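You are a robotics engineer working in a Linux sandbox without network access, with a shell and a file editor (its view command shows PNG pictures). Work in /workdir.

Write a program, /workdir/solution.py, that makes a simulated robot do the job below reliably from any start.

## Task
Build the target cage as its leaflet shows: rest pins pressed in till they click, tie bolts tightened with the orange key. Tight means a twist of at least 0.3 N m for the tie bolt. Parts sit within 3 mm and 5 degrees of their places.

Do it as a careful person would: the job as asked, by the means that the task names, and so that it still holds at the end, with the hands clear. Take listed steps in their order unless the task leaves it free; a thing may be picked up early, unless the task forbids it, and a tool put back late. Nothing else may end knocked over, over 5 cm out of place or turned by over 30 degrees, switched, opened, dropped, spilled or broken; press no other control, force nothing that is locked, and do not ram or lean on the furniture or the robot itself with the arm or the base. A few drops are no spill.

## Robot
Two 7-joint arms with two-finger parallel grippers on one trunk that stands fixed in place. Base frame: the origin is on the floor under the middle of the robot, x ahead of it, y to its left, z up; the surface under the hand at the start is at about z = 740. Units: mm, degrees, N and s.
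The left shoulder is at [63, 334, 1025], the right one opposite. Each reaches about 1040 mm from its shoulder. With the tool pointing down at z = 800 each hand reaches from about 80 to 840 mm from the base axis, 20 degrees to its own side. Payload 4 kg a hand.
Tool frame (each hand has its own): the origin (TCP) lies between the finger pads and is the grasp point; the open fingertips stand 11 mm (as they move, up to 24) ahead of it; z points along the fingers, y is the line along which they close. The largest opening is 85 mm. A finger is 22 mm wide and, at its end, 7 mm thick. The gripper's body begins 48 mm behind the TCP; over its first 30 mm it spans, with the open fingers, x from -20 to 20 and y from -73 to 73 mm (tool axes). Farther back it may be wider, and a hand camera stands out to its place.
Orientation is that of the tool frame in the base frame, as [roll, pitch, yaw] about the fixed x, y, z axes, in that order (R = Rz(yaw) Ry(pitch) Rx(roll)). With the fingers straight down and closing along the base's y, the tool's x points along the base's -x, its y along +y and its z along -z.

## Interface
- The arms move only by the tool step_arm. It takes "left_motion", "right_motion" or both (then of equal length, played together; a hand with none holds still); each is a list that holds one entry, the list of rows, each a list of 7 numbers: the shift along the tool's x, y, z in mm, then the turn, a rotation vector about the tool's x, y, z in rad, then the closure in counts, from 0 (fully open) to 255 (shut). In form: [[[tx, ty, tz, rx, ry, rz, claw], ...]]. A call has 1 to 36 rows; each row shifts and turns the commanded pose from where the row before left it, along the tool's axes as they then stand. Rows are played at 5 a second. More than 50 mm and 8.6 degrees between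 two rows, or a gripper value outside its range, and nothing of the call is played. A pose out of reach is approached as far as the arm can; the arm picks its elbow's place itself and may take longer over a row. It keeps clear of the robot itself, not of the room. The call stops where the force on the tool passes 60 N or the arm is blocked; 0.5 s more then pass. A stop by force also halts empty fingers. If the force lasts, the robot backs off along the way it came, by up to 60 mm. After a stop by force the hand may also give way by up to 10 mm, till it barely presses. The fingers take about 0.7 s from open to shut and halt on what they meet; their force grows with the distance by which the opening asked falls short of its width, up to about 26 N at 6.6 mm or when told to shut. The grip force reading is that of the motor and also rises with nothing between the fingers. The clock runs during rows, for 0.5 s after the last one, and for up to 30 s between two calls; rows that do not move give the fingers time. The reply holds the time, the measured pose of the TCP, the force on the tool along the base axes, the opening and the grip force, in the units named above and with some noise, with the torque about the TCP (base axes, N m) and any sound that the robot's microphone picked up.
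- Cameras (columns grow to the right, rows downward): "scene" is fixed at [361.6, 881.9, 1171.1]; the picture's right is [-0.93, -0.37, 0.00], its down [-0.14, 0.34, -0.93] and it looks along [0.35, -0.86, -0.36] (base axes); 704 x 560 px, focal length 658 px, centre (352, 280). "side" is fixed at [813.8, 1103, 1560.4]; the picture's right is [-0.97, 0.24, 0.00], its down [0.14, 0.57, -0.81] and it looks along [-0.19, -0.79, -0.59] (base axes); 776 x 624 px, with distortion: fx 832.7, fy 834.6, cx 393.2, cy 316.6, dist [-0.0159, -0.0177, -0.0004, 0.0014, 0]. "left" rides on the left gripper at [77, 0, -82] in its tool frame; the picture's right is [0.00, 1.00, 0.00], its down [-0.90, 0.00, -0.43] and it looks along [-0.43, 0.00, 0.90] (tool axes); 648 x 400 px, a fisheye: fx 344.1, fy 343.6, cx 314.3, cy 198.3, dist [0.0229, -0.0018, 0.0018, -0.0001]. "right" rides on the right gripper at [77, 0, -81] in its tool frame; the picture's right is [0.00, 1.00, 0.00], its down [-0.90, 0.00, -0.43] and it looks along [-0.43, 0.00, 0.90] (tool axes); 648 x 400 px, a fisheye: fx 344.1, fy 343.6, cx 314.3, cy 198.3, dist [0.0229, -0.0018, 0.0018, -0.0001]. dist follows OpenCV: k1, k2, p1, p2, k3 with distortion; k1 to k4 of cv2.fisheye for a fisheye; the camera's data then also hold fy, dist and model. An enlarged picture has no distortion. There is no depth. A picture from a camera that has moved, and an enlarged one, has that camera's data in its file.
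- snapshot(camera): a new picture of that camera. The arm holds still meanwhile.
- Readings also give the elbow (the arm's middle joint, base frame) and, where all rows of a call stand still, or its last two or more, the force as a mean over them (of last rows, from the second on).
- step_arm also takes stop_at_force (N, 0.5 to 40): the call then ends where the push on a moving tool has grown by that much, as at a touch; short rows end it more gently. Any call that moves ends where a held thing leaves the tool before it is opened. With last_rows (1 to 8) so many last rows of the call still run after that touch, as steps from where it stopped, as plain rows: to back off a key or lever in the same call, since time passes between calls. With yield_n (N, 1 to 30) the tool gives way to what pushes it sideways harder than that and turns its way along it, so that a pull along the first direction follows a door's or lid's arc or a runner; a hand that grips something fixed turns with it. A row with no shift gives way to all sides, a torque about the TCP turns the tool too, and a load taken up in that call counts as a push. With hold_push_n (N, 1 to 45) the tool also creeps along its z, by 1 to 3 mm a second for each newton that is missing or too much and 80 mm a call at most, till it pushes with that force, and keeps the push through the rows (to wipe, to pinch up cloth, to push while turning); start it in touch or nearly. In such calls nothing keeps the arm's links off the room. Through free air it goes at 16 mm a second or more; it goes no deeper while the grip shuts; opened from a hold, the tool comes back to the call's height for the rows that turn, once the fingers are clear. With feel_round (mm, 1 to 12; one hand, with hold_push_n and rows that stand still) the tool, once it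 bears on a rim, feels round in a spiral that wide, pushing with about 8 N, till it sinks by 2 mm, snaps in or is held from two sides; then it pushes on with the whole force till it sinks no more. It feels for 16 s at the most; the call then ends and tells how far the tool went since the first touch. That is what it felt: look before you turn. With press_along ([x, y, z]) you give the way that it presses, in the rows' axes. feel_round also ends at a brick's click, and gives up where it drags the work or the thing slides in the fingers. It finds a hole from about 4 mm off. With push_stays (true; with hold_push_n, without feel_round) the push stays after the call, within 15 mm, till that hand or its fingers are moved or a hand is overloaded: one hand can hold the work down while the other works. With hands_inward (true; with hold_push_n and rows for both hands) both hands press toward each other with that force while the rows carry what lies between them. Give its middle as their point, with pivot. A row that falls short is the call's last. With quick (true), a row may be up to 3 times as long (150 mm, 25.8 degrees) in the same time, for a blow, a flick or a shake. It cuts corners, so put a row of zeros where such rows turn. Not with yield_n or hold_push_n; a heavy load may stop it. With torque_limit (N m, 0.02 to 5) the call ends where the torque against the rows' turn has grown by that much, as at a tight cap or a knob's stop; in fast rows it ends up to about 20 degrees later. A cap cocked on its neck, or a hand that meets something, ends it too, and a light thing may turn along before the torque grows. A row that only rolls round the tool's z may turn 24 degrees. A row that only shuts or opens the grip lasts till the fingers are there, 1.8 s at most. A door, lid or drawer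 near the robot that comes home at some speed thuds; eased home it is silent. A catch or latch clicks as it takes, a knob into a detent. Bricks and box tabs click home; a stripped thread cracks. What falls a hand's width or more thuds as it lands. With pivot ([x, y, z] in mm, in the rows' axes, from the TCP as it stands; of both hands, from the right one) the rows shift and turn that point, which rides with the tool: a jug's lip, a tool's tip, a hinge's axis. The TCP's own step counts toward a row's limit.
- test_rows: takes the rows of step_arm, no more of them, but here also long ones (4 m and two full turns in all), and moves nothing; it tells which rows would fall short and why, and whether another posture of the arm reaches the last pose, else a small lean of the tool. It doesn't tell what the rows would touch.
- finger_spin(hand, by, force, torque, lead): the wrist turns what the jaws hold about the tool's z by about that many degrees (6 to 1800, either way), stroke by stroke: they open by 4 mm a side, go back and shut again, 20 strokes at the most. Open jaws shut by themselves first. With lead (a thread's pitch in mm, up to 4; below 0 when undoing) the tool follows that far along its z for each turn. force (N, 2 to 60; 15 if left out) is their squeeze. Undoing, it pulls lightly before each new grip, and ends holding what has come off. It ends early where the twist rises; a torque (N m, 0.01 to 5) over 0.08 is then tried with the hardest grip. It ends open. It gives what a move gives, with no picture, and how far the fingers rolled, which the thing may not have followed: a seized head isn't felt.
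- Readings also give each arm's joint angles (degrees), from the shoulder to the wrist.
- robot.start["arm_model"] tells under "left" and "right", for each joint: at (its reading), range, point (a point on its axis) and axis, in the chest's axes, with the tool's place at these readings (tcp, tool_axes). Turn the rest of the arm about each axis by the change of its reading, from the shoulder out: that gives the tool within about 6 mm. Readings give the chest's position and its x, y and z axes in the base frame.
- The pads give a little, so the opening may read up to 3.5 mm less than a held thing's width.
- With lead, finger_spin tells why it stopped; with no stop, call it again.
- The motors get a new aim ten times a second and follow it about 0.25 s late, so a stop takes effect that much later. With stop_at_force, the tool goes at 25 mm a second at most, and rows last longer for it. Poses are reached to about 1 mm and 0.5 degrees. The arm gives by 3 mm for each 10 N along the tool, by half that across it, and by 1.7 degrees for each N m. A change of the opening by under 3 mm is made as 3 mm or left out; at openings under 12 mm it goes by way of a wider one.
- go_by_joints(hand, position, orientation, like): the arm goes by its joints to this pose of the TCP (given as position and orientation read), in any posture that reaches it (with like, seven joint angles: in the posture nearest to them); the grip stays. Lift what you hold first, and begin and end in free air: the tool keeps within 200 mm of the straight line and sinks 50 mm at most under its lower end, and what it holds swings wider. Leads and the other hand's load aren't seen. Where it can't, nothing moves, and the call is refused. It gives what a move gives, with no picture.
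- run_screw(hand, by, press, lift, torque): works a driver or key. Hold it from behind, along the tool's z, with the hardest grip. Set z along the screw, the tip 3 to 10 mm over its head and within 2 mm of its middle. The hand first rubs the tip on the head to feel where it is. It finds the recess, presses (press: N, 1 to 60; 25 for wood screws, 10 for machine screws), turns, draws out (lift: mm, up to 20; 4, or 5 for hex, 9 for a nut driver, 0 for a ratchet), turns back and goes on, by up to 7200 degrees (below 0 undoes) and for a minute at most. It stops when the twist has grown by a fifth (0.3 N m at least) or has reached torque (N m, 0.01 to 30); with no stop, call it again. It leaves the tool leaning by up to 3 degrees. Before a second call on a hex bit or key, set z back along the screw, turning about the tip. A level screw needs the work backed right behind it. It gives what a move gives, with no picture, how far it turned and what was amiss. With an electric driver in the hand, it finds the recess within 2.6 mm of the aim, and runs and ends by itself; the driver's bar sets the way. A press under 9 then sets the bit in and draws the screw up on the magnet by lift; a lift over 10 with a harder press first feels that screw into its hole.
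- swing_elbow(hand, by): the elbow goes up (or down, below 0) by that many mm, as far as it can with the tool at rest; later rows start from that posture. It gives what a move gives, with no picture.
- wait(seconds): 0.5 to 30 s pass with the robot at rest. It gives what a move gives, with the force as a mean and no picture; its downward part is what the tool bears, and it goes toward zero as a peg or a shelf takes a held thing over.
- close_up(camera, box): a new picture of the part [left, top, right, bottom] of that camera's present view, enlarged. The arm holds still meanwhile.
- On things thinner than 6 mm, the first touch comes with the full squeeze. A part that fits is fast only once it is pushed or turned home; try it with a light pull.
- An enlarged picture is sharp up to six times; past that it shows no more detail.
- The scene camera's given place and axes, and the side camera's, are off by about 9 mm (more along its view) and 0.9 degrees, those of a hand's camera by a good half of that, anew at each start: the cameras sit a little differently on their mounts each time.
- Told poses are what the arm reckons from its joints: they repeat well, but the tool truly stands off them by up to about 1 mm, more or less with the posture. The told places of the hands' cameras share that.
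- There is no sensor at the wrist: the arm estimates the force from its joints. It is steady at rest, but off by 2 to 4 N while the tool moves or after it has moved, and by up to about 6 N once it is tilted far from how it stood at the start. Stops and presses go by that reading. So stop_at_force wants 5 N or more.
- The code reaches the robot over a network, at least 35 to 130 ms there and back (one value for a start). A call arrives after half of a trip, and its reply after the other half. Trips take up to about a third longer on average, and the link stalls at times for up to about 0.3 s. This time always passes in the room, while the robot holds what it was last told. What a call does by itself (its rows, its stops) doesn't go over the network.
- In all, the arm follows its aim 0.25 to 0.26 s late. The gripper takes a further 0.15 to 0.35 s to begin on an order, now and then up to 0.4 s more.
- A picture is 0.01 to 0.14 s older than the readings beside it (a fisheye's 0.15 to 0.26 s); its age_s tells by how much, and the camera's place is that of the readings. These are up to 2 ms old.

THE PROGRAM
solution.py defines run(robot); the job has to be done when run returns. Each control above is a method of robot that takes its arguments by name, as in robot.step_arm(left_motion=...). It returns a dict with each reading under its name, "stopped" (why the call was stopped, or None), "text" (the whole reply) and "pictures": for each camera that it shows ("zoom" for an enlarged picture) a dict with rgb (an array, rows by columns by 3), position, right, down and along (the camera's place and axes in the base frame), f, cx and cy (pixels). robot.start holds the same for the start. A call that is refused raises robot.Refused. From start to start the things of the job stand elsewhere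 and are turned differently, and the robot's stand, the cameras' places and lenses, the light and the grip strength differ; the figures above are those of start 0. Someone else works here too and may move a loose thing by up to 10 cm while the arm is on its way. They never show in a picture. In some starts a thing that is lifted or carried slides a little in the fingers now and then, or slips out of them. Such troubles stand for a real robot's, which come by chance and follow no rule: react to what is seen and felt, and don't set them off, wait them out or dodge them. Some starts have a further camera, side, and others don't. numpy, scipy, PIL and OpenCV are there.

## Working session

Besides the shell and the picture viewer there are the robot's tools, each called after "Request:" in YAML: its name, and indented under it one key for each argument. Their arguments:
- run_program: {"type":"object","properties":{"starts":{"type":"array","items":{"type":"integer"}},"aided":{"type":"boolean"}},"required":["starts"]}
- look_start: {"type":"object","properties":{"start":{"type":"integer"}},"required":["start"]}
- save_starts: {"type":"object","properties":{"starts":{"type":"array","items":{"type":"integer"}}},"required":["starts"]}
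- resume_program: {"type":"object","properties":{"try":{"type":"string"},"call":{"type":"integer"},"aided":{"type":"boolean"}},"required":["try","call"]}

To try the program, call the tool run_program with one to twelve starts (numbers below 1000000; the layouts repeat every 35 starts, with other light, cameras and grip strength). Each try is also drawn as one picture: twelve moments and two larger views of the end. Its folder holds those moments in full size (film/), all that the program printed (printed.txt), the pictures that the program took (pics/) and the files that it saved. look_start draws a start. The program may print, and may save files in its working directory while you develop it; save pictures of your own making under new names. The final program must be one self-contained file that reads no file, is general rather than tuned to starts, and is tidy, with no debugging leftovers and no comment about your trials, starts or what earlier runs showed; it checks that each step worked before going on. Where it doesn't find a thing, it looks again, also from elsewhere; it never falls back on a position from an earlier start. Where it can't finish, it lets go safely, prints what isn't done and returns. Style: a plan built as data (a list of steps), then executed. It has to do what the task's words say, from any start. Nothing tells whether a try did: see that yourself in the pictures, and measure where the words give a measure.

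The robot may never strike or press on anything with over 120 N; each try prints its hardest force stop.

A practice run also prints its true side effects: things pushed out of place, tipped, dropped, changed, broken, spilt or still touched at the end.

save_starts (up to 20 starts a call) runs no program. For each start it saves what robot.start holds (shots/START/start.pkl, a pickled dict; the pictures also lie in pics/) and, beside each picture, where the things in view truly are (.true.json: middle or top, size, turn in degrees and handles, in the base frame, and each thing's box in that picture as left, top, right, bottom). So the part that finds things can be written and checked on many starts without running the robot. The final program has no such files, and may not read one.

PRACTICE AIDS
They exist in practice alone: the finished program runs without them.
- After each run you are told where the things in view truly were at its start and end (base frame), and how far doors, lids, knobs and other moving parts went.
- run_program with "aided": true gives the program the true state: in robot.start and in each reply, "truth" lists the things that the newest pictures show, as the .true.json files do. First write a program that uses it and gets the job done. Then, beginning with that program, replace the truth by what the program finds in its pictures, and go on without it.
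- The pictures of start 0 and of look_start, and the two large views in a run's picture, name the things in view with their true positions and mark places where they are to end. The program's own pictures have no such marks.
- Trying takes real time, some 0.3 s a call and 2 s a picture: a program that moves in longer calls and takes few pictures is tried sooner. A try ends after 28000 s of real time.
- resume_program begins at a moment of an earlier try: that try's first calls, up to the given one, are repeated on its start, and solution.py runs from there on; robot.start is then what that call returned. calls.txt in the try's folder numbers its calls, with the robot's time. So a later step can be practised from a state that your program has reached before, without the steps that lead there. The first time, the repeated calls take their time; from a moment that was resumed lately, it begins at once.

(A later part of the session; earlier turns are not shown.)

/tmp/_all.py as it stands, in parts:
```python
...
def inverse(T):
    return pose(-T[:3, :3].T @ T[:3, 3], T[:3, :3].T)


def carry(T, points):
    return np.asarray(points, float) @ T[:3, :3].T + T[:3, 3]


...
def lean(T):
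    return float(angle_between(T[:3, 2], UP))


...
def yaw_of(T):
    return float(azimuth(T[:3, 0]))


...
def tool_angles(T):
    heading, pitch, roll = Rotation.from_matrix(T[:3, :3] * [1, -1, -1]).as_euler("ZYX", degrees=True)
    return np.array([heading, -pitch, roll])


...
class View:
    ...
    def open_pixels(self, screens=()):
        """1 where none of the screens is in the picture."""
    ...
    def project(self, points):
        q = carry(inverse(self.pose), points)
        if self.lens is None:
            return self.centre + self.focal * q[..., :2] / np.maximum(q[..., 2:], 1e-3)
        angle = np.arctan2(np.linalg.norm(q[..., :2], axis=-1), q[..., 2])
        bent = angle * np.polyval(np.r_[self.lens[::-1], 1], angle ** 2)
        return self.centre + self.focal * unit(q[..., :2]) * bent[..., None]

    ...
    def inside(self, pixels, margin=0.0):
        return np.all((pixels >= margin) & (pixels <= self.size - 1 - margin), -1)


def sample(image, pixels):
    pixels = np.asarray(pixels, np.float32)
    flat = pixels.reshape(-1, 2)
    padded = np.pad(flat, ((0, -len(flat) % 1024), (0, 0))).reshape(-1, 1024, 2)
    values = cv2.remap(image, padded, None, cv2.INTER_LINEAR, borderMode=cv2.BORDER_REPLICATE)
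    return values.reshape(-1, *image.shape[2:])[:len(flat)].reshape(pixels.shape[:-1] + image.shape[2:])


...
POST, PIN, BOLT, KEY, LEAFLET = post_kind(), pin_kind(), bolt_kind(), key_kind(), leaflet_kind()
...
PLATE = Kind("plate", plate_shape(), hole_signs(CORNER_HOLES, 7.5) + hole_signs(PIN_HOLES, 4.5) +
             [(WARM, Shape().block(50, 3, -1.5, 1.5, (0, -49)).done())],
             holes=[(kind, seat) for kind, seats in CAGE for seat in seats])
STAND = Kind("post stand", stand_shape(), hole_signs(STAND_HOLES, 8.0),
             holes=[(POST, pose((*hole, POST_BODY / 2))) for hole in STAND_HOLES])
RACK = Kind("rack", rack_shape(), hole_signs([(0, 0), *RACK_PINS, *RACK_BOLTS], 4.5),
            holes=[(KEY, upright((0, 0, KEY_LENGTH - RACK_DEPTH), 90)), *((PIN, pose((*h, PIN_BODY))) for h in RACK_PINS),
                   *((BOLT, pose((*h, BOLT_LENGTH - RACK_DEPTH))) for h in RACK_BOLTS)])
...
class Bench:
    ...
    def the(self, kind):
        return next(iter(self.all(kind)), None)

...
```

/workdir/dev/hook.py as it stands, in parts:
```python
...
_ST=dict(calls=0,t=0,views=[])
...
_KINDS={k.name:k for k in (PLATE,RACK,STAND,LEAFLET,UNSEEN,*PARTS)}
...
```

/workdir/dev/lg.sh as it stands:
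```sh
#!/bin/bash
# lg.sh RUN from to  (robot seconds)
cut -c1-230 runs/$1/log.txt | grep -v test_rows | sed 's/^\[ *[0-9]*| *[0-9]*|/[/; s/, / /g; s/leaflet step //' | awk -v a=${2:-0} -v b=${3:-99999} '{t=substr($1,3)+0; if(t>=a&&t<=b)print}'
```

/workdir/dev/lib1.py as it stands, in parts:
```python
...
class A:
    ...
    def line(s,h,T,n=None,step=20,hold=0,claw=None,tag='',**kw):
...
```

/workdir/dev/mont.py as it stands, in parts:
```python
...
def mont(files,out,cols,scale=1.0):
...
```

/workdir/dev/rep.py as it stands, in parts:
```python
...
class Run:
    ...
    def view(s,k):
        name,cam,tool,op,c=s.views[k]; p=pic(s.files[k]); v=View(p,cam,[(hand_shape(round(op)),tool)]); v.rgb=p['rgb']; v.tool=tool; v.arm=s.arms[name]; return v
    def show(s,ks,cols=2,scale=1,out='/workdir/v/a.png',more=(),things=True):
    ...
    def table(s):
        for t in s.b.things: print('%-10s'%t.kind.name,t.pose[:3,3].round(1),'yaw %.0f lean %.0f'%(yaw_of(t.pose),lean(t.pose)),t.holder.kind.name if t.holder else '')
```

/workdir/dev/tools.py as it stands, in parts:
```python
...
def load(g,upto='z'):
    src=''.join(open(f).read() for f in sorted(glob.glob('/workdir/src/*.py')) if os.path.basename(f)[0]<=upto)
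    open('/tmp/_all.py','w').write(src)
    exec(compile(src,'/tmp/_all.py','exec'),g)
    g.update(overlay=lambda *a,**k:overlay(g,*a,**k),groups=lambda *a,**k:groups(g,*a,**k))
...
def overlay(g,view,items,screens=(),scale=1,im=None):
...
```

View /workdir/v/a.png

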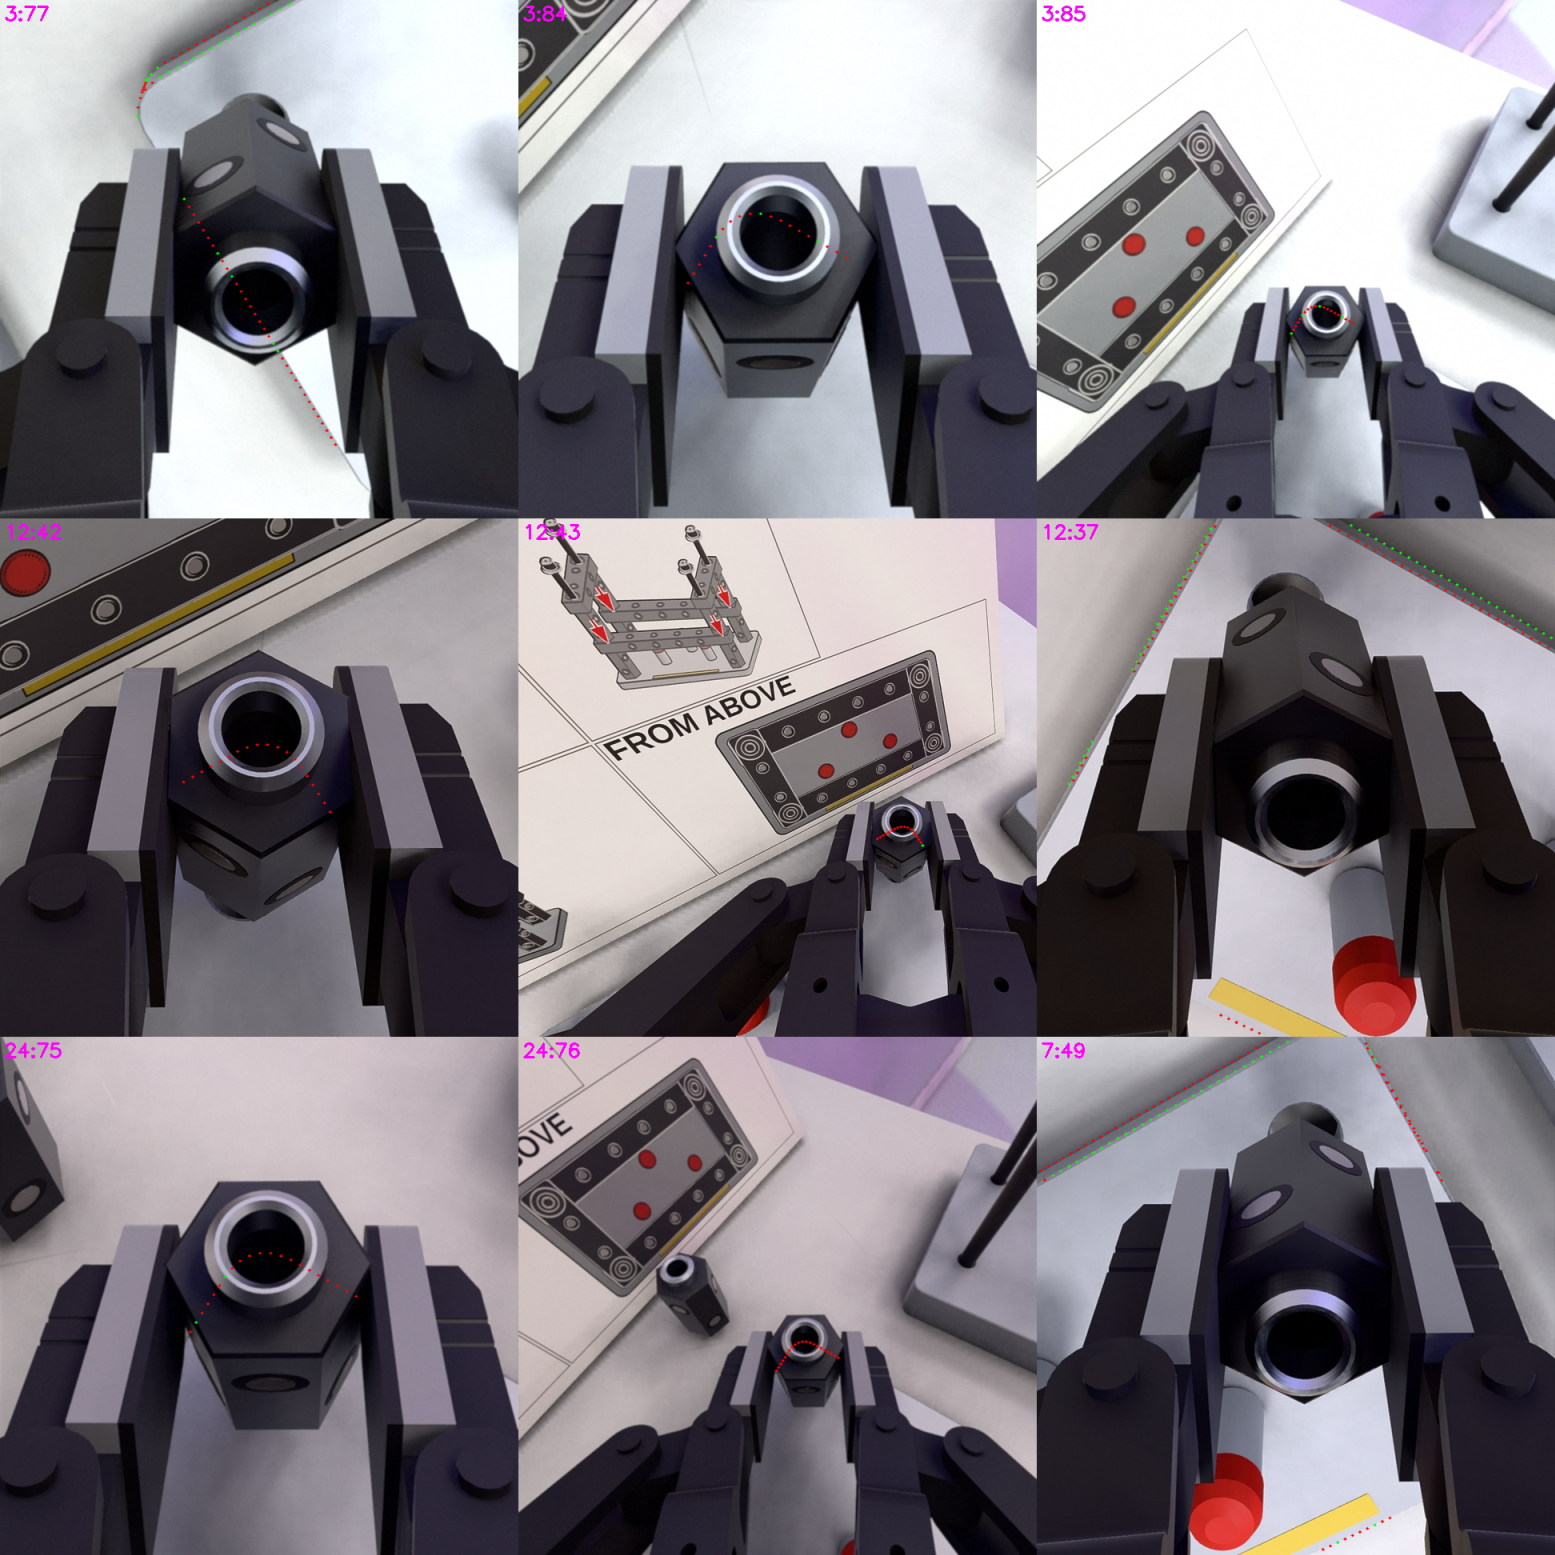

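```bash
cd /workdir; dev/lg.sh 021_start9 274 330 | cut -c1-170; dev/lg.sh 021_start24 160 262 | cut -c1-170;  dev/lg.sh 021_start24 412 480 | cut -c1-170; dev/lg.sh 021_start7 1648 1740 | cut -c1-170; dev/lg.sh 021_start33 1030 1100 | cut -c1-170
```

```text
[t274|c169|v40] holder plate 0.83 332 [-1.02 0.56 0.26] -80.29 0.03 | err [-1.4 -0.8 0.0] -80.0 0
[t274|c169|v40] inspect rest pin 0.71 50 [0.09 0.0 0.06 -0.22 -0.05 -0.13]
[t274|c169|v40] STEP 3: the post at 80 36 on the plate
[t281|c173|v41] take post left -25.0 0.29 62 [-0.91 -0.26 0.0 0.04 0.02 -5.75] | err [-2.8 -3.5 2.7] -4.0 63
[t281|c173|v41] TROUBLE the post is not where it was
[t300|c186|v45] check post [534.24 -65.73 769.02] 0.67 1.32
[t300|c186|v45] check long bar [422.17 -69.75 761.55] 0.39 0.44
[t300|c186|v45] review 4 False {'post': 1}
[t300|c186|v45] check post [534.24 -65.73 769.02] 0.67 1.32
[t300|c186|v45] review 4 True {}
[t300|c186|v45] STEP 3: the post at 80 36 on the plate
[t323|c190|v46] take post left -35.0 0.28 57 [-0.14 -0.88 -0.15 0.39 -0.05 0.6] | err [-0.8 -5.2 3.1] -4.0 63
[t323|c190|v46] TROUBLE the post is not where it was
[t162|c96|v26] take post left 25.0 0.85 169 [-0.95 -1.04 0.45 0.64 0.35 0.26] | err [1.2 -1.4 -0.1] -72.0 90
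[t167|c99|v26] grip 25.2 [-0.06 -0.79 -0.02]
[t172|c103|v27] load post 0.64 134 [0.1 0.57 -0.05 -0.03 -0.28 0.05] | err [2.2 -0.1 0.4] -15.0 90
[t176|c105|v27] lower (0 0) 0.0 3.17 3.17 [0.29 -0.42] [-0.6 0.9 2.0] 
[t180|c109|v28] inspect post 0.7 138 [-0.49 -0.28 0.44 -0.49 -0.12 -0.52] | err [0.4 -1.4 -2.4] -15.0 90
[t180|c109|v28] STEP 2: the rest pin at 0 16 on the plate
[t186|c112|v28] unwind left [17.9 32.7 -2.0 62.8 -154.2 -86.7 83.3] [606.81 277.12 1069.45]
[t200|c117|v29] take post left 10.0 0.85 176 [0.73 -1.4 0.32 0.31 -0.2 -0.67] | err [1.7 -1.3 0.1] -37.0 90
[t203|c119|v29] early stopped in row 7 (left hand): the force on the tool changed by as much as was asked; the commanded pose now lies on the row's line as far along as t
[t207|c121|v29] TROUBLE something is in the way of the fingers at the post
[t223|c134|v33] check post [690.76 186.64 768.74] 0.65 0.61
[t223|c134|v33] review 4 False {}
[t223|c134|v33] STEP 2: the rest pin at 0 16 on the plate
[t233|c138|v34] take short bar left 15.0 0.97 193 [1.32 -0.72 -0.15 -0.38 0.04 -0.02] | err [1.7 -0.5 -0.5] -90.0 0
[t238|c141|v34] grip 24.1 [0.09 -0.32 0.09]
[t245|c145|v35] load short bar 0.96 164 [0.17 0.19 0.13 -0.01 0.19 0.07] | err [0.8 -1.3 0.0] 15.0 0
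[t249|c147|v35] lower (0 0) 0.0 2.19 2.19 [0.17 -0.27] [0.1 0.6 0.7] 
[t253|c151|v36] inspect short bar 0.78 152 [-0.15 0.35 0.29 -0.19 0.6 0.09] | err [0.1 -1.2 -2.5] 15.0 0
[t253|c151|v36] STEP 2: the rest pin at 0 16 on the plate
[t260|c155|v37] take rest pin left 20.0 0.54 39 [0.87 -0.7 0.02 -0.11 -0.19 0.34]
[t260|c155|v37] TROUBLE the rest pin is not where it was
[t412|c268|v65] load post 0.93 88 [-0.11 -0.12 -0.43 -0.26 0.04 -0.08] | err [0.8 -0.8 0.1] 151.0 0
[t412|c269|v66] holder plate 0.66 35 [-0.37 -0.59 0.02] -89.11 0.01 | err [1.5 -0.8 -0.5] -89.0 0
[t416|c271|v66] lower (0 0) 7.0 5.43 5.43 [0.32 -0.39] [-1.4 0.2 0.3] 
[t419|c273|v66] lower (1.2 0) 7.0 5.63 5.63 [-0.51 -0.71] [-1.2 -0.2 1.1] 
[t422|c275|v66] lower (-1.2 0) 7.0 0.03 0.03 [0.75 0.22] [-2.3 0.0 5.3] 
[t426|c280|v68] holder plate 0.9 135 [-0.08 0.37 0.03] -89.33 0.02 | err [1.4 -0.4 -0.5] -89.0 0
[t426|c280|v68] inspect post 0.91 92 [-0.08 -0.13 0.55 0.07 0.16 -0.4] | err [1.4 -0.2 0.6] 150.0 0
[t426|c280|v68] STEP 3: the post at 80 36 on the plate
[t432|c284|v69] take post left -35.0 0.52 95 [-0.58 -2.47 0.6 0.27 -0.09 -0.74] | err [-0.2 -3.8 -1.8] -15.0 90
[t432|c284|v69] TROUBLE the post is not where it was
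[t451|c297|v73] check post [690.76 186.64 768.74] 0.61 0.83
[t451|c297|v73] review 4 False {'post': 1}
[t451|c297|v73] check post [690.76 186.64 768.74] 0.61 0.83
[t451|c297|v73] review 4 True {}
[t451|c297|v73] STEP 3: the post at 80 36 on the plate
[t470|c301|v74] take post left -35.0 0.9 166 [-0.5 -1.02 0.1 0.63 0.27 -0.08] | err [1.1 -1.2 0.9] -15.0 90
[t476|c304|v74] grip 25.2 [-0.52 -0.43 -0.14]
[t1648|c845|v179] load key 0.86 91 [-0.01 0.02 0.01 -0.0 -0.05 0.02]
[t1648|c846|v180] holder rack 0.97 426 [0.16 0.09 -0.05] 3.89 0.02
[t1651|c848|v180] lower (0 0) 26.0 28.02 28.02 [0.83 -0.06] [0.2 0.6 1.2] 
[t1658|c851|v180] lower (1.2 0) 26.0 2.02 1.82 [0.31 1.94] [-3.3 1.7 19.1] 
[t1661|c856|v182] holder rack 0.92 323 [0.19 -0.05 -0.14] 3.9 0.02
[t1661|c856|v182] inspect key 0.07 19 [-0.26 -0.22 0.15 0.13 -0.21 5.13]
[t1661|c856|v182] TROUBLE the key is not where it was put
[t1690|c873|v186] review 4 False {'key': 1}
[t1690|c873|v186] review 4 True {}
[t1690|c873|v186] STEP tighten the tie bolt at -80 36
[t1697|c877|v187] take key right 5.0 0.53 63 [-1.21 -1.56 0.14 0.1 -0.23 0.99]
[t1697|c877|v187] TROUBLE the key is not where it was
[t1726|c894|v191] review 4 False {'key': 1}
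[t1726|c894|v191] review 4 True {}
[t1726|c894|v191] STEP tighten the tie bolt at -80 36
[t1732|c898|v192] take key right 5.0 0.52 61 [-1.26 -1.52 0.15 0.04 0.01 -1.13]
[t1732|c898|v192] TROUBLE the key is not where it was
[t1732|c898|v192] GIVE UP dev stop
[t1732|c898|v192] end
[t1032|c700|v145] lower (0 0) 7.0 -0.02 -0.02 [-0.33 0.28] [-1.1 -0.4 2.4] 
[t1036|c705|v147] holder plate 0.89 1093 [-0.05 -0.14 -0.13] -85.78 0.03 | err [0.3 -2.4 -0.8] -86.0 0
[t1036|c705|v147] inspect short bar 0.96 189 [0.22 -0.12 -0.54 -0.0 -0.12 0.01] | err [-0.5 -1.3 -1.3] 4.0 0
[t1036|c705|v147] STEP 7: the tie bolt at -80 36 on the plate
[t1039|c709|v148] take tie bolt left 25.0 0.99 95 [-2.0 0.74 0.24 0.27 0.55 -0.02] | err [0.1 -0.8 0.0] -89.0 0
[t1044|c712|v148] grip 13.2 [-0.61 0.07 -0.22]
[t1045|c713|v148] TROUBLE the tie bolt does not come away: stopped in row 6 (left hand): the held thing left the tool; the commanded pose is now the measured one
[t1045|c713|v148] GIVE UP dev stop
[t1045|c713|v148] end
```

```bash
cd /workdir/dev; cat > t27.py <<'E'
from rep import *
import sys
from rep import _ST,_KINDS
ims=[]
for spec in sys.argv[3:]:
    name,ks=spec.split(':'); r=Run(name)
    fits={(n,k):(name,T) for n,k,name,T in _ST['fits'] if k!='holder'}
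    for k in map(int,ks.split(',')):
        v=r.view(k)
        nm,T=next(f for (n,_),f in fits.items() if n==k)
        im=overlay(v,[(_KINDS[nm].shape,T)])
        cv2.putText(im,name[9:]+':'+str(k),(5,25),0,.8,(255,0,255),2); ims.append(cv2.resize(im,(648,648*im.shape[0]//im.shape[1])))
        print(k,nm,v.focal[0],T[:3,3].round(1),'lean %.1f'%lean(T),tool_angles(v.tool).round(0),v.arm.name)
mont(ims,'/workdir/v/a.png',int(sys.argv[1]),float(sys.argv[2]))
E
python3 t27.py 3 .8 021_start9:41,46,51 021_start24:29,69,37 021_start7:181,187,179
```

```text
41 post 1249.3 [543.2 201.5 762.7] lean 99.8 [ 84. -25.   0.] left
46 post 1203.7 [545.2 199.8 763.1] lean 93.1 [-93. -35.  -0.] left
51 post 1210.7 [544.4 200.6 763.1] lean 92.0 [-93. -35.  -0.] left
29 post 1008.7 [685.7 350.7 751.1] lean 91.1 [53. 10.  0.] left
69 post 1287.0 [610.8 291.2 763.2] lean 90.2 [ 75. -35.   0.] left
37 rest pin 1496.8 [ 506.4 -205.2  802.2] lean 0.2 [-57.  20.  -0.] left
181 key 992.7 [ 453.6 -231.6  828.7] lean 0.2 [94. -2. -1.] right
187 key 976.1 [ 450.6 -228.7  824.9] lean 0.3 [94.  5. -0.] right
179 key 750.7 [ 451.7 -230.9  868.5] lean 0.3 [94. -2. -1.] right
```

View /workdir/v/a.png

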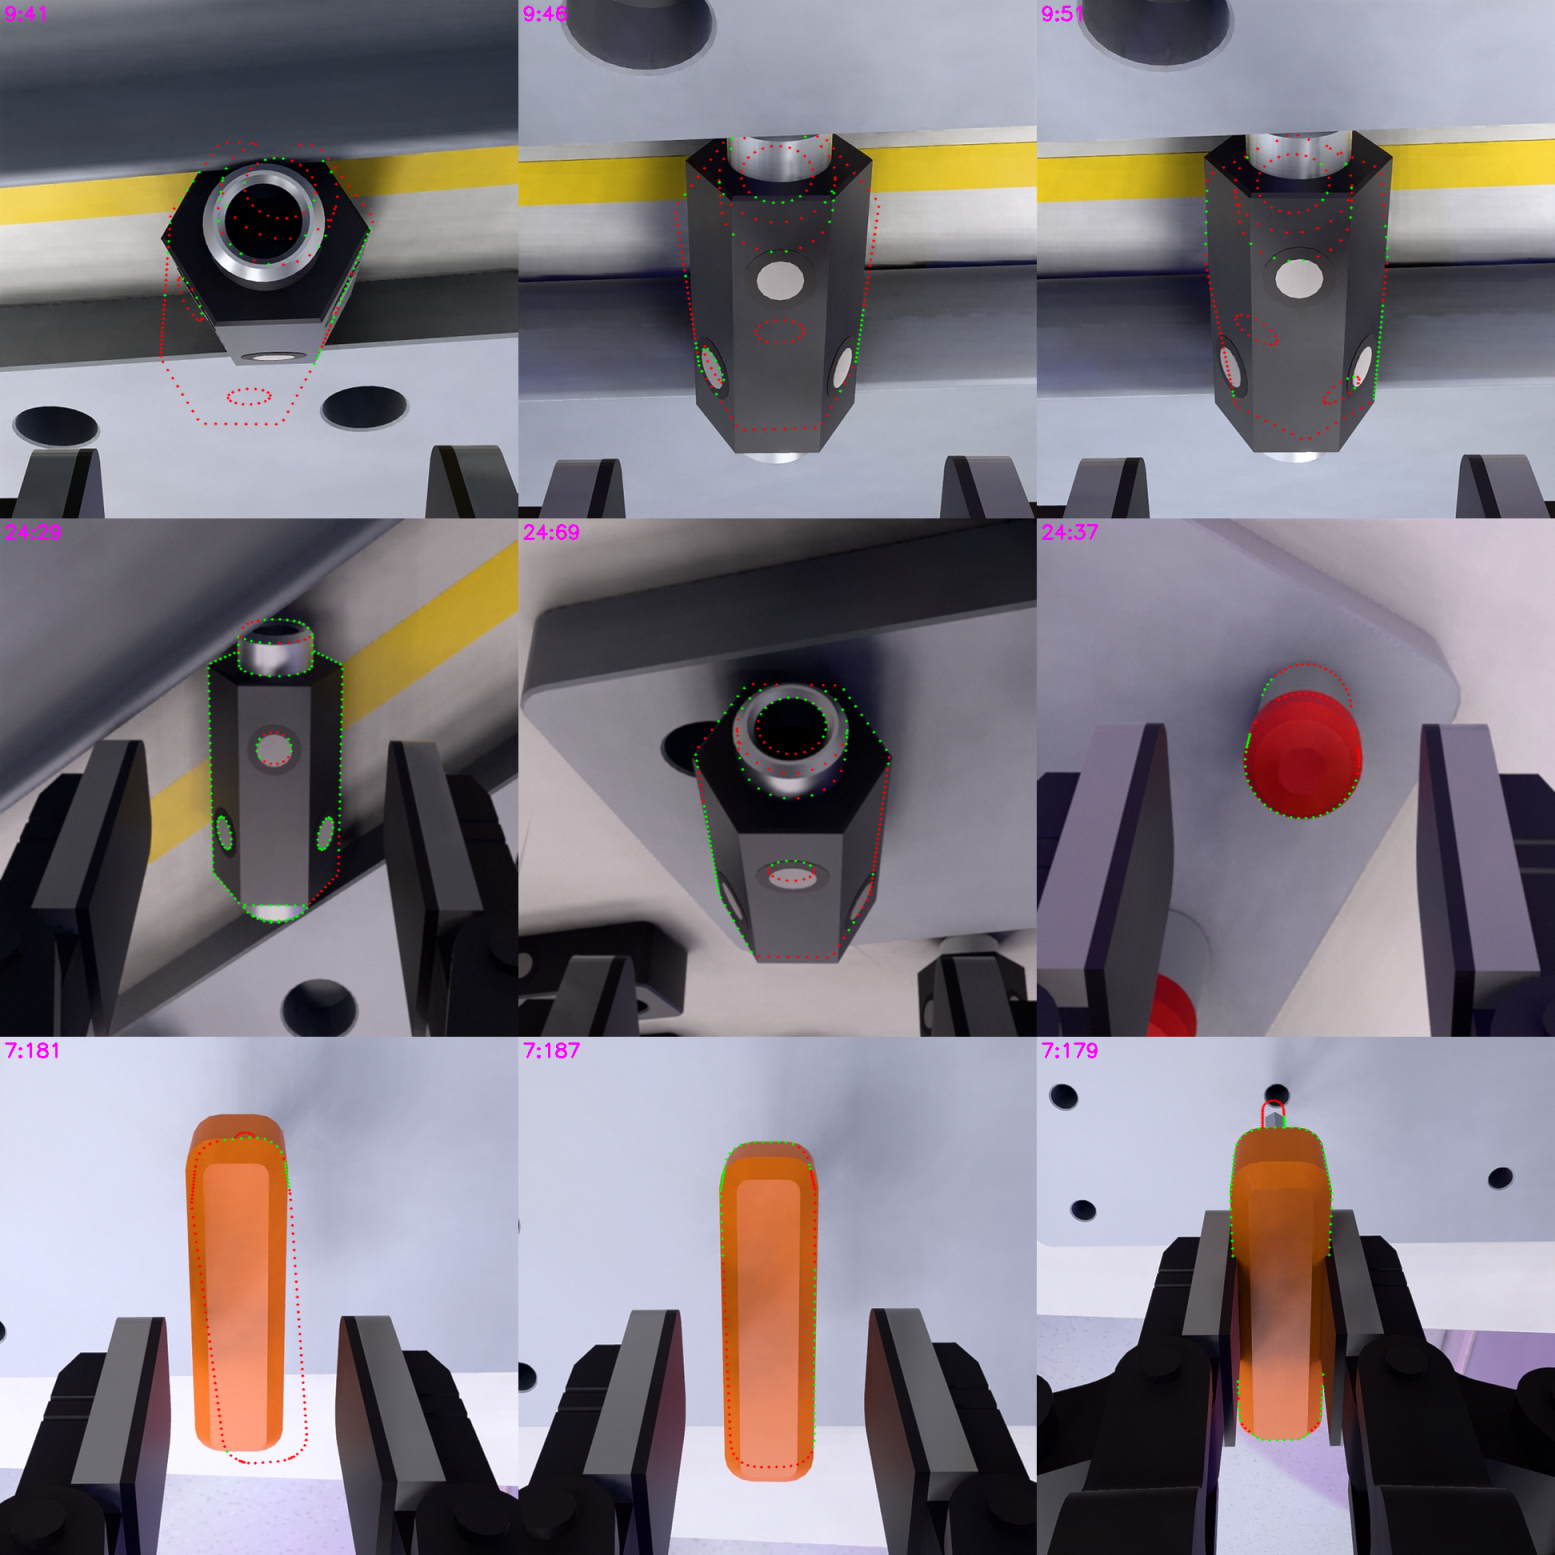

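```bash
cd /workdir; python3 - <<'E'
import json,glob,numpy as np
for s in (2,9,24,3):
    seen={}
    for f in glob.glob(f'shots/{s}/**/*.true.json',recursive=True):
        d=json.load(open(f)); d=d['things'] if isinstance(d,dict) else d
        for t in d: seen[(t['name'],tuple(t.get('centre',t.get('top',[]))))]=t
    print('==',s)
    for t in seen.values():
        if s==2 or not any(k in t['name'] for k in ('post','bar','pin','bolt')) or 'stand' in t['name']: print({k:v for k,v in t.items() if k!='box'})
E
```

```text
== 2
{'name': 'cage base plate', 'centre': [665.0, -17.0, 747.0], 'size': [200.0, 110.0, 14.0], 'yaw': -87.0, 'tilt': 0, 'foot_top_z': [740.0, 754.0]}
{'name': 'hexagon post', 'centre': [859.0, 234.0, 770.0], 'size': [25.0, 22.0, 59.0], 'yaw': 140.0, 'tilt': 0, 'foot_top_z': [740.0, 799.0]}
{'name': 'hexagon post', 'centre': [455.0, 84.0, 770.0], 'size': [25.0, 22.0, 59.0], 'yaw': -98.0, 'tilt': 0, 'foot_top_z': [740.0, 799.0]}
{'name': 'hexagon post', 'centre': [452.0, 208.0, 770.0], 'size': [25.0, 22.0, 59.0], 'yaw': 154.0, 'tilt': 0, 'foot_top_z': [740.0, 799.0]}
{'name': 'hexagon post', 'centre': [473.0, 153.0, 770.0], 'size': [25.0, 22.0, 59.0], 'yaw': 38.0, 'tilt': 0, 'foot_top_z': [740.0, 799.0]}
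{'name': 'hexagon post', 'centre': [630.0, 96.0, 760.0], 'size': [25.0, 22.0, 59.0], 'yaw': 140.0, 'tilt': 65, 'foot_top_z': [732.0, 787.0]}
{'name': 'hexagon post', 'centre': [757.0, -76.0, 770.0], 'size': [25.0, 22.0, 59.0], 'yaw': 70.0, 'tilt': 0, 'foot_top_z': [740.0, 799.0]}
{'name': 'hexagon post', 'centre': [553.0, 247.0, 770.0], 'size': [25.0, 22.0, 59.0], 'yaw': -156.0, 'tilt': 0, 'foot_top_z': [740.0, 799.0]}
{'name': 'hexagon post', 'centre': [725.0, 146.0, 776.0], 'size': [25.0, 22.0, 59.0], 'yaw': -90.0, 'tilt': 0, 'foot_top_z': [747.0, 806.0]}
{'name': 'long cage bar', 'centre': [450.0, -77.0, 748.0], 'size': [186.0, 24.0, 16.0], 'yaw': -102.0, 'tilt': 0, 'foot_top_z': [740.0, 756.0]}
{'name': 'short cage bar', 'centre': [552.0, -91.0, 748.0], 'size': [98.0, 24.0, 16.0], 'yaw': -90.0, 'tilt': 0, 'foot_top_z': [740.0, 756.0]}
{'name': 'long cage bar', 'centre': [510.0, -36.0, 748.0], 'size': [186.0, 24.0, 16.0], 'yaw': -90.0, 'tilt': 0, 'foot_top_z': [740.0, 756.0]}
{'name': 'short cage bar', 'centre': [577.0, 29.0, 748.0], 'size': [98.0, 24.0, 16.0], 'yaw': -90.0, 'tilt': 0, 'foot_top_z': [740.0, 756.0]}
{'name': 'tie bolt', 'centre': [686.0, -208.0, 814.0], 'size': [21.0, 21.0, 141.0], 'yaw': -95.0, 'tilt': 0, 'foot_top_z': [744.0, 885.0]}
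{'name': 'tie bolt', 'centre': [681.0, -271.0, 814.0], 'size': [21.0, 21.0, 141.0], 'yaw': -95.0, 'tilt': 0, 'foot_top_z': [744.0, 885.0]}
{'name': 'tie bolt', 'centre': [746.0, -213.0, 814.0], 'size': [21.0, 21.0, 141.0], 'yaw': -95.0, 'tilt': 0, 'foot_top_z': [744.0, 885.0]}
== 9
{'name': 'cage base plate', 'centre': [654.0, -92.0, 747.0], 'size': [200.0, 110.0, 14.0], 'yaw': -81.0, 'tilt': 0, 'foot_top_z': [740.0, 754.0]}
== 24
{'name': 'cage base plate', 'centre': [711.0, 55.0, 747.0], 'size': [200.0, 110.0, 14.0], 'yaw': -89.0, 'tilt': 0, 'foot_top_z': [740.0, 754.0]}
== 3
{'name': 'cage base plate', 'centre': [693.0, 63.0, 747.0], 'size': [200.0, 110.0, 14.0], 'yaw': -85.0, 'tilt': 0, 'foot_top_z': [740.0, 754.0]}
```

```bash
cd /workdir/dev; python3 - <<'E'
from rep import *
r=Run('021_start9'); r.table(); print(r.b.table)
r.show([11,12,13,14,15,16,17,18,42],3,.8)
E
```

```text
plate      [652.4 -92.2 753.8] yaw -80 lean 0 
rack       [ 543.9 -319.5  769.5] yaw 0 lean 0 
leaflet    [ 738.8 -107.5  739.5] yaw -91 lean 0 
post stand [587.7 124.6 751.5] yaw 0 lean 0 
key        [ 543.8 -320.4  829. ] yaw 90 lean 1 rack
rest pin   [634.9 -60.7 786.8] yaw -5 lean 0 plate
rest pin   [ 646.4 -127.7  786.8] yaw -20 lean 0 plate
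rest pin   [668.2 -89.5 786.8] yaw 25 lean 0 plate
tie bolt   [ 624.3 -351.4  884.5] yaw -3 lean 0 rack
tie bolt   [ 623.9 -287.3  884.5] yaw 1 lean 0 rack
tie bolt   [ 684.4 -351.3  884.5] yaw 3 lean 0 rack
tie bolt   [ 684.  -287.   884.5] yaw 7 lean 0 rack
long bar   [473.4 -74.6 749.3] yaw 87 lean 6 
short bar  [ 551.4 -182.   748. ] yaw 85 lean 0 
short bar  [408.1  82.5 748.1] yaw 51 lean 0 
post       [ 425.2 -221.4  769. ] yaw 162 lean 0 
post       [775.5 162.6 769. ] yaw 136 lean 0 
post       [550.7   9.8 769.1] yaw 7 lean 0 
post       [534.2 -65.7 769. ] yaw 144 lean 0 
post       [385.6 160.7 769. ] yaw 121 lean 0 
post       [369.9  -6.6 769. ] yaw 116 lean 0 
post       [680.3  44.6 769. ] yaw 150 lean 0 
long bar   [422.1 -76.9 750.1] yaw 94 lean 6 
739.7685553281792
```

View /workdir/v/a.png

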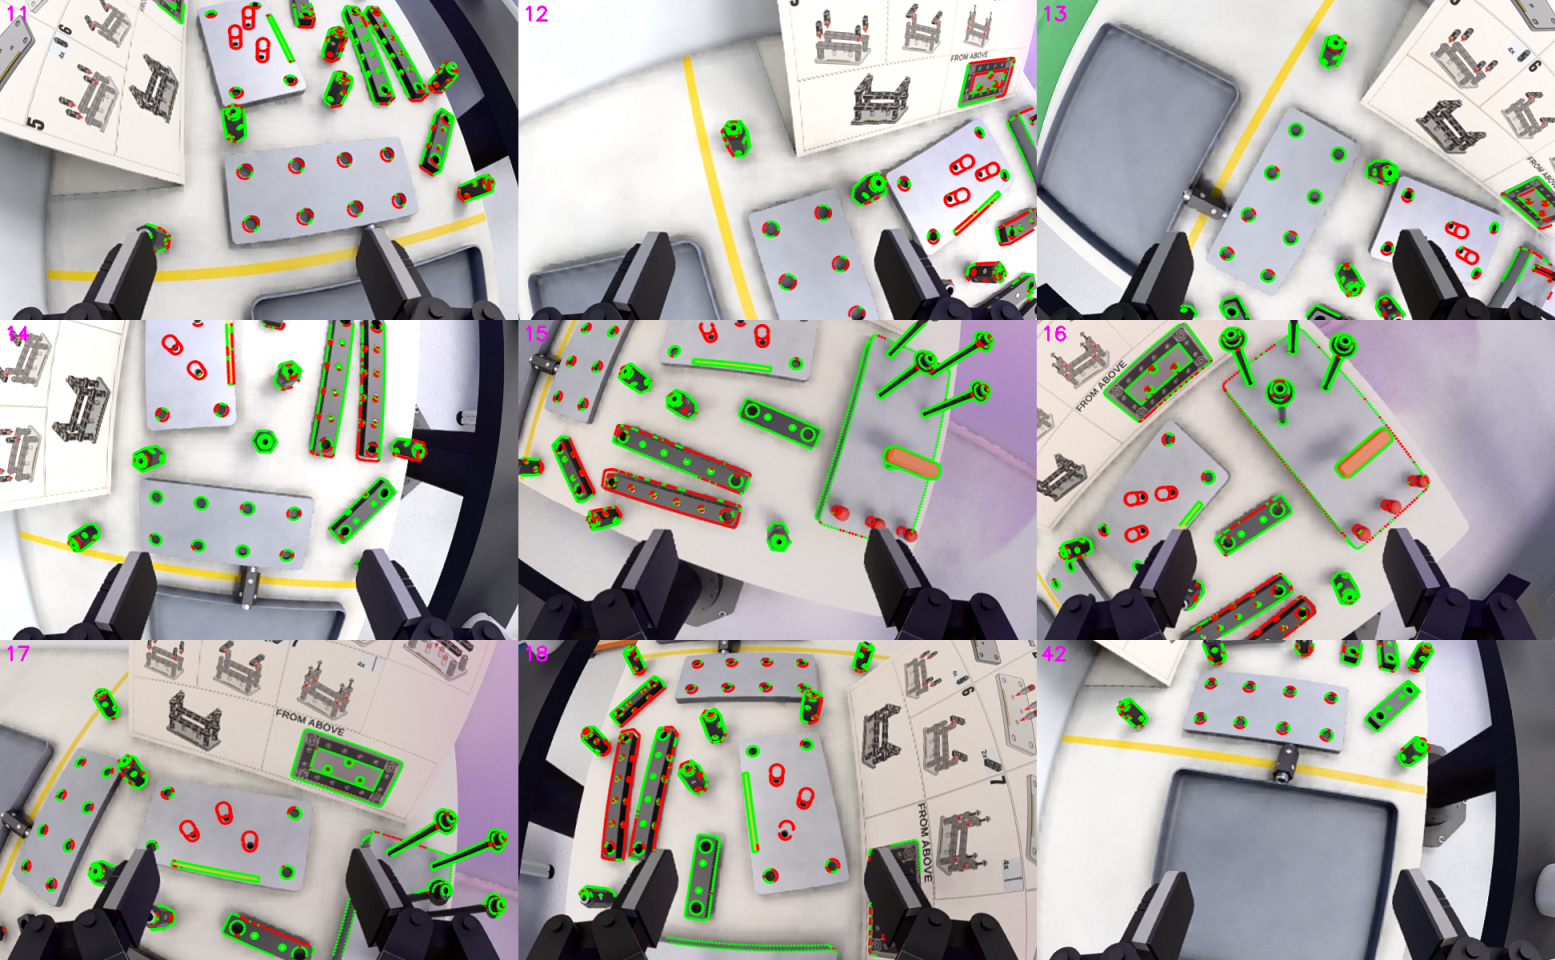

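```bash
cd /workdir/dev; grep early ../runs/021_start24/log.txt | cut -c200-400; cat > t37.py <<'E'
from rep import *
import sys
ims=[]
for name in sys.argv[2:]:
    r=Run(name); S=r.b.the(STAND)
    if S is None: print(name,'no stand'); continue
    S=S.pose; z=r.b.table+float(sys.argv[1])
    P=r.b.the(PLATE).pose; R=r.b.the(RACK).pose; Lf=r.b.the(LEAFLET).pose
    print(name,'stand',S[:2,3].round(),round(yaw_of(S)),'rack',(inverse(S)@R)[:2,3].round(),round(yaw_of(inverse(S)@R)),'leaflet',(inverse(S)@Lf)[:2,3].round(),round(yaw_of(inverse(S)@Lf)))
    xs,ys=np.meshgrid(np.arange(-260,200,1.2),np.arange(400,-60,-1.2)); pts=carry(S,np.dstack([xs,ys,0*xs])); pts[...,2]=z
    best=None
    for k in range(min(30,len(r.views))):
        v=r.view(k)
        if v.lens is None: continue
        px=v.project(pts[::10,::10]); sc=(v.inside(px)*(ys[::10,::10]>60)*sample(v.open_pixels(),px)).mean()/np.linalg.norm(v.eye-carry(S,(0,200,0)))
        if best is None or sc>best[0]: best=sc,v,k
    v=best[1]; px=v.project(pts); im=np.ascontiguousarray((sample(v.rgb,px)*v.inside(px)[...,None])[...,::-1]).astype(np.uint8)
    for g in range(-200,400,100):
        cv2.line(im,(int((g+260)/1.2),0),(int((g+260)/1.2),400),(0,255,0),1); cv2.line(im,(0,int((400-g)/1.2)),(400,int((400-g)/1.2)),(0,255,0),1)
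    cv2.putText(im,name[9:]+':%d'%best[2],(5,25),0,.7,(255,0,255),2); ims.append(im)
mont(ims,'/workdir/v/a.png',4,1)
E
python3 t37.py 25 020_start{2,5,6,9,12,15,17,18,20,25,33} 021_start24
```

```text
 0.2, 3.5] [0.46, 0.53, 20.06]
020_start2 stand [638. 176.] 1 rack [ -39. -408.] -6 leaflet [ 158. -215.] -92
020_start5 stand [637. 324.] 0 rack [-121. -430.] 3 leaflet [ 139. -198.] -90
020_start6 stand [588. 275.] 0 rack [-101. -441.] -1 leaflet [ 156. -244.] -91
020_start9 stand [586. 124.] 0 rack [ -45. -443.] 0 leaflet [ 152. -232.] -91
020_start12 stand [ 646. -328.] -45 rack [ -61. -429.] 1 leaflet [ 145. -202.] -91
020_start15 stand [639. 176.] 0 rack [ -39. -436.] 3 leaflet [ 156. -201.] -90
020_start17 stand [638. 277.] 0 rack [-118. -439.] 1 leaflet [ 153. -175.] -89
020_start18 stand [640. 176.] 0 rack [ -17. -421.] 0 leaflet [ 153. -204.] -90
020_start20 stand [640. 173.] 0 rack [ -46. -439.] 0 leaflet [ 153. -222.] -91
020_start25 stand [537. 228.] 0 rack [ -75. -416.] 6 leaflet [ 146. -180.] -91
020_start33 stand [589. 324.] 0 rack [ -21. -426.] 0 leaflet [ 155. -205.] -90
021_start24 stand [691. 274.] 0 rack [-115. -432.] 3 leaflet [ 160. -245.] -90
```

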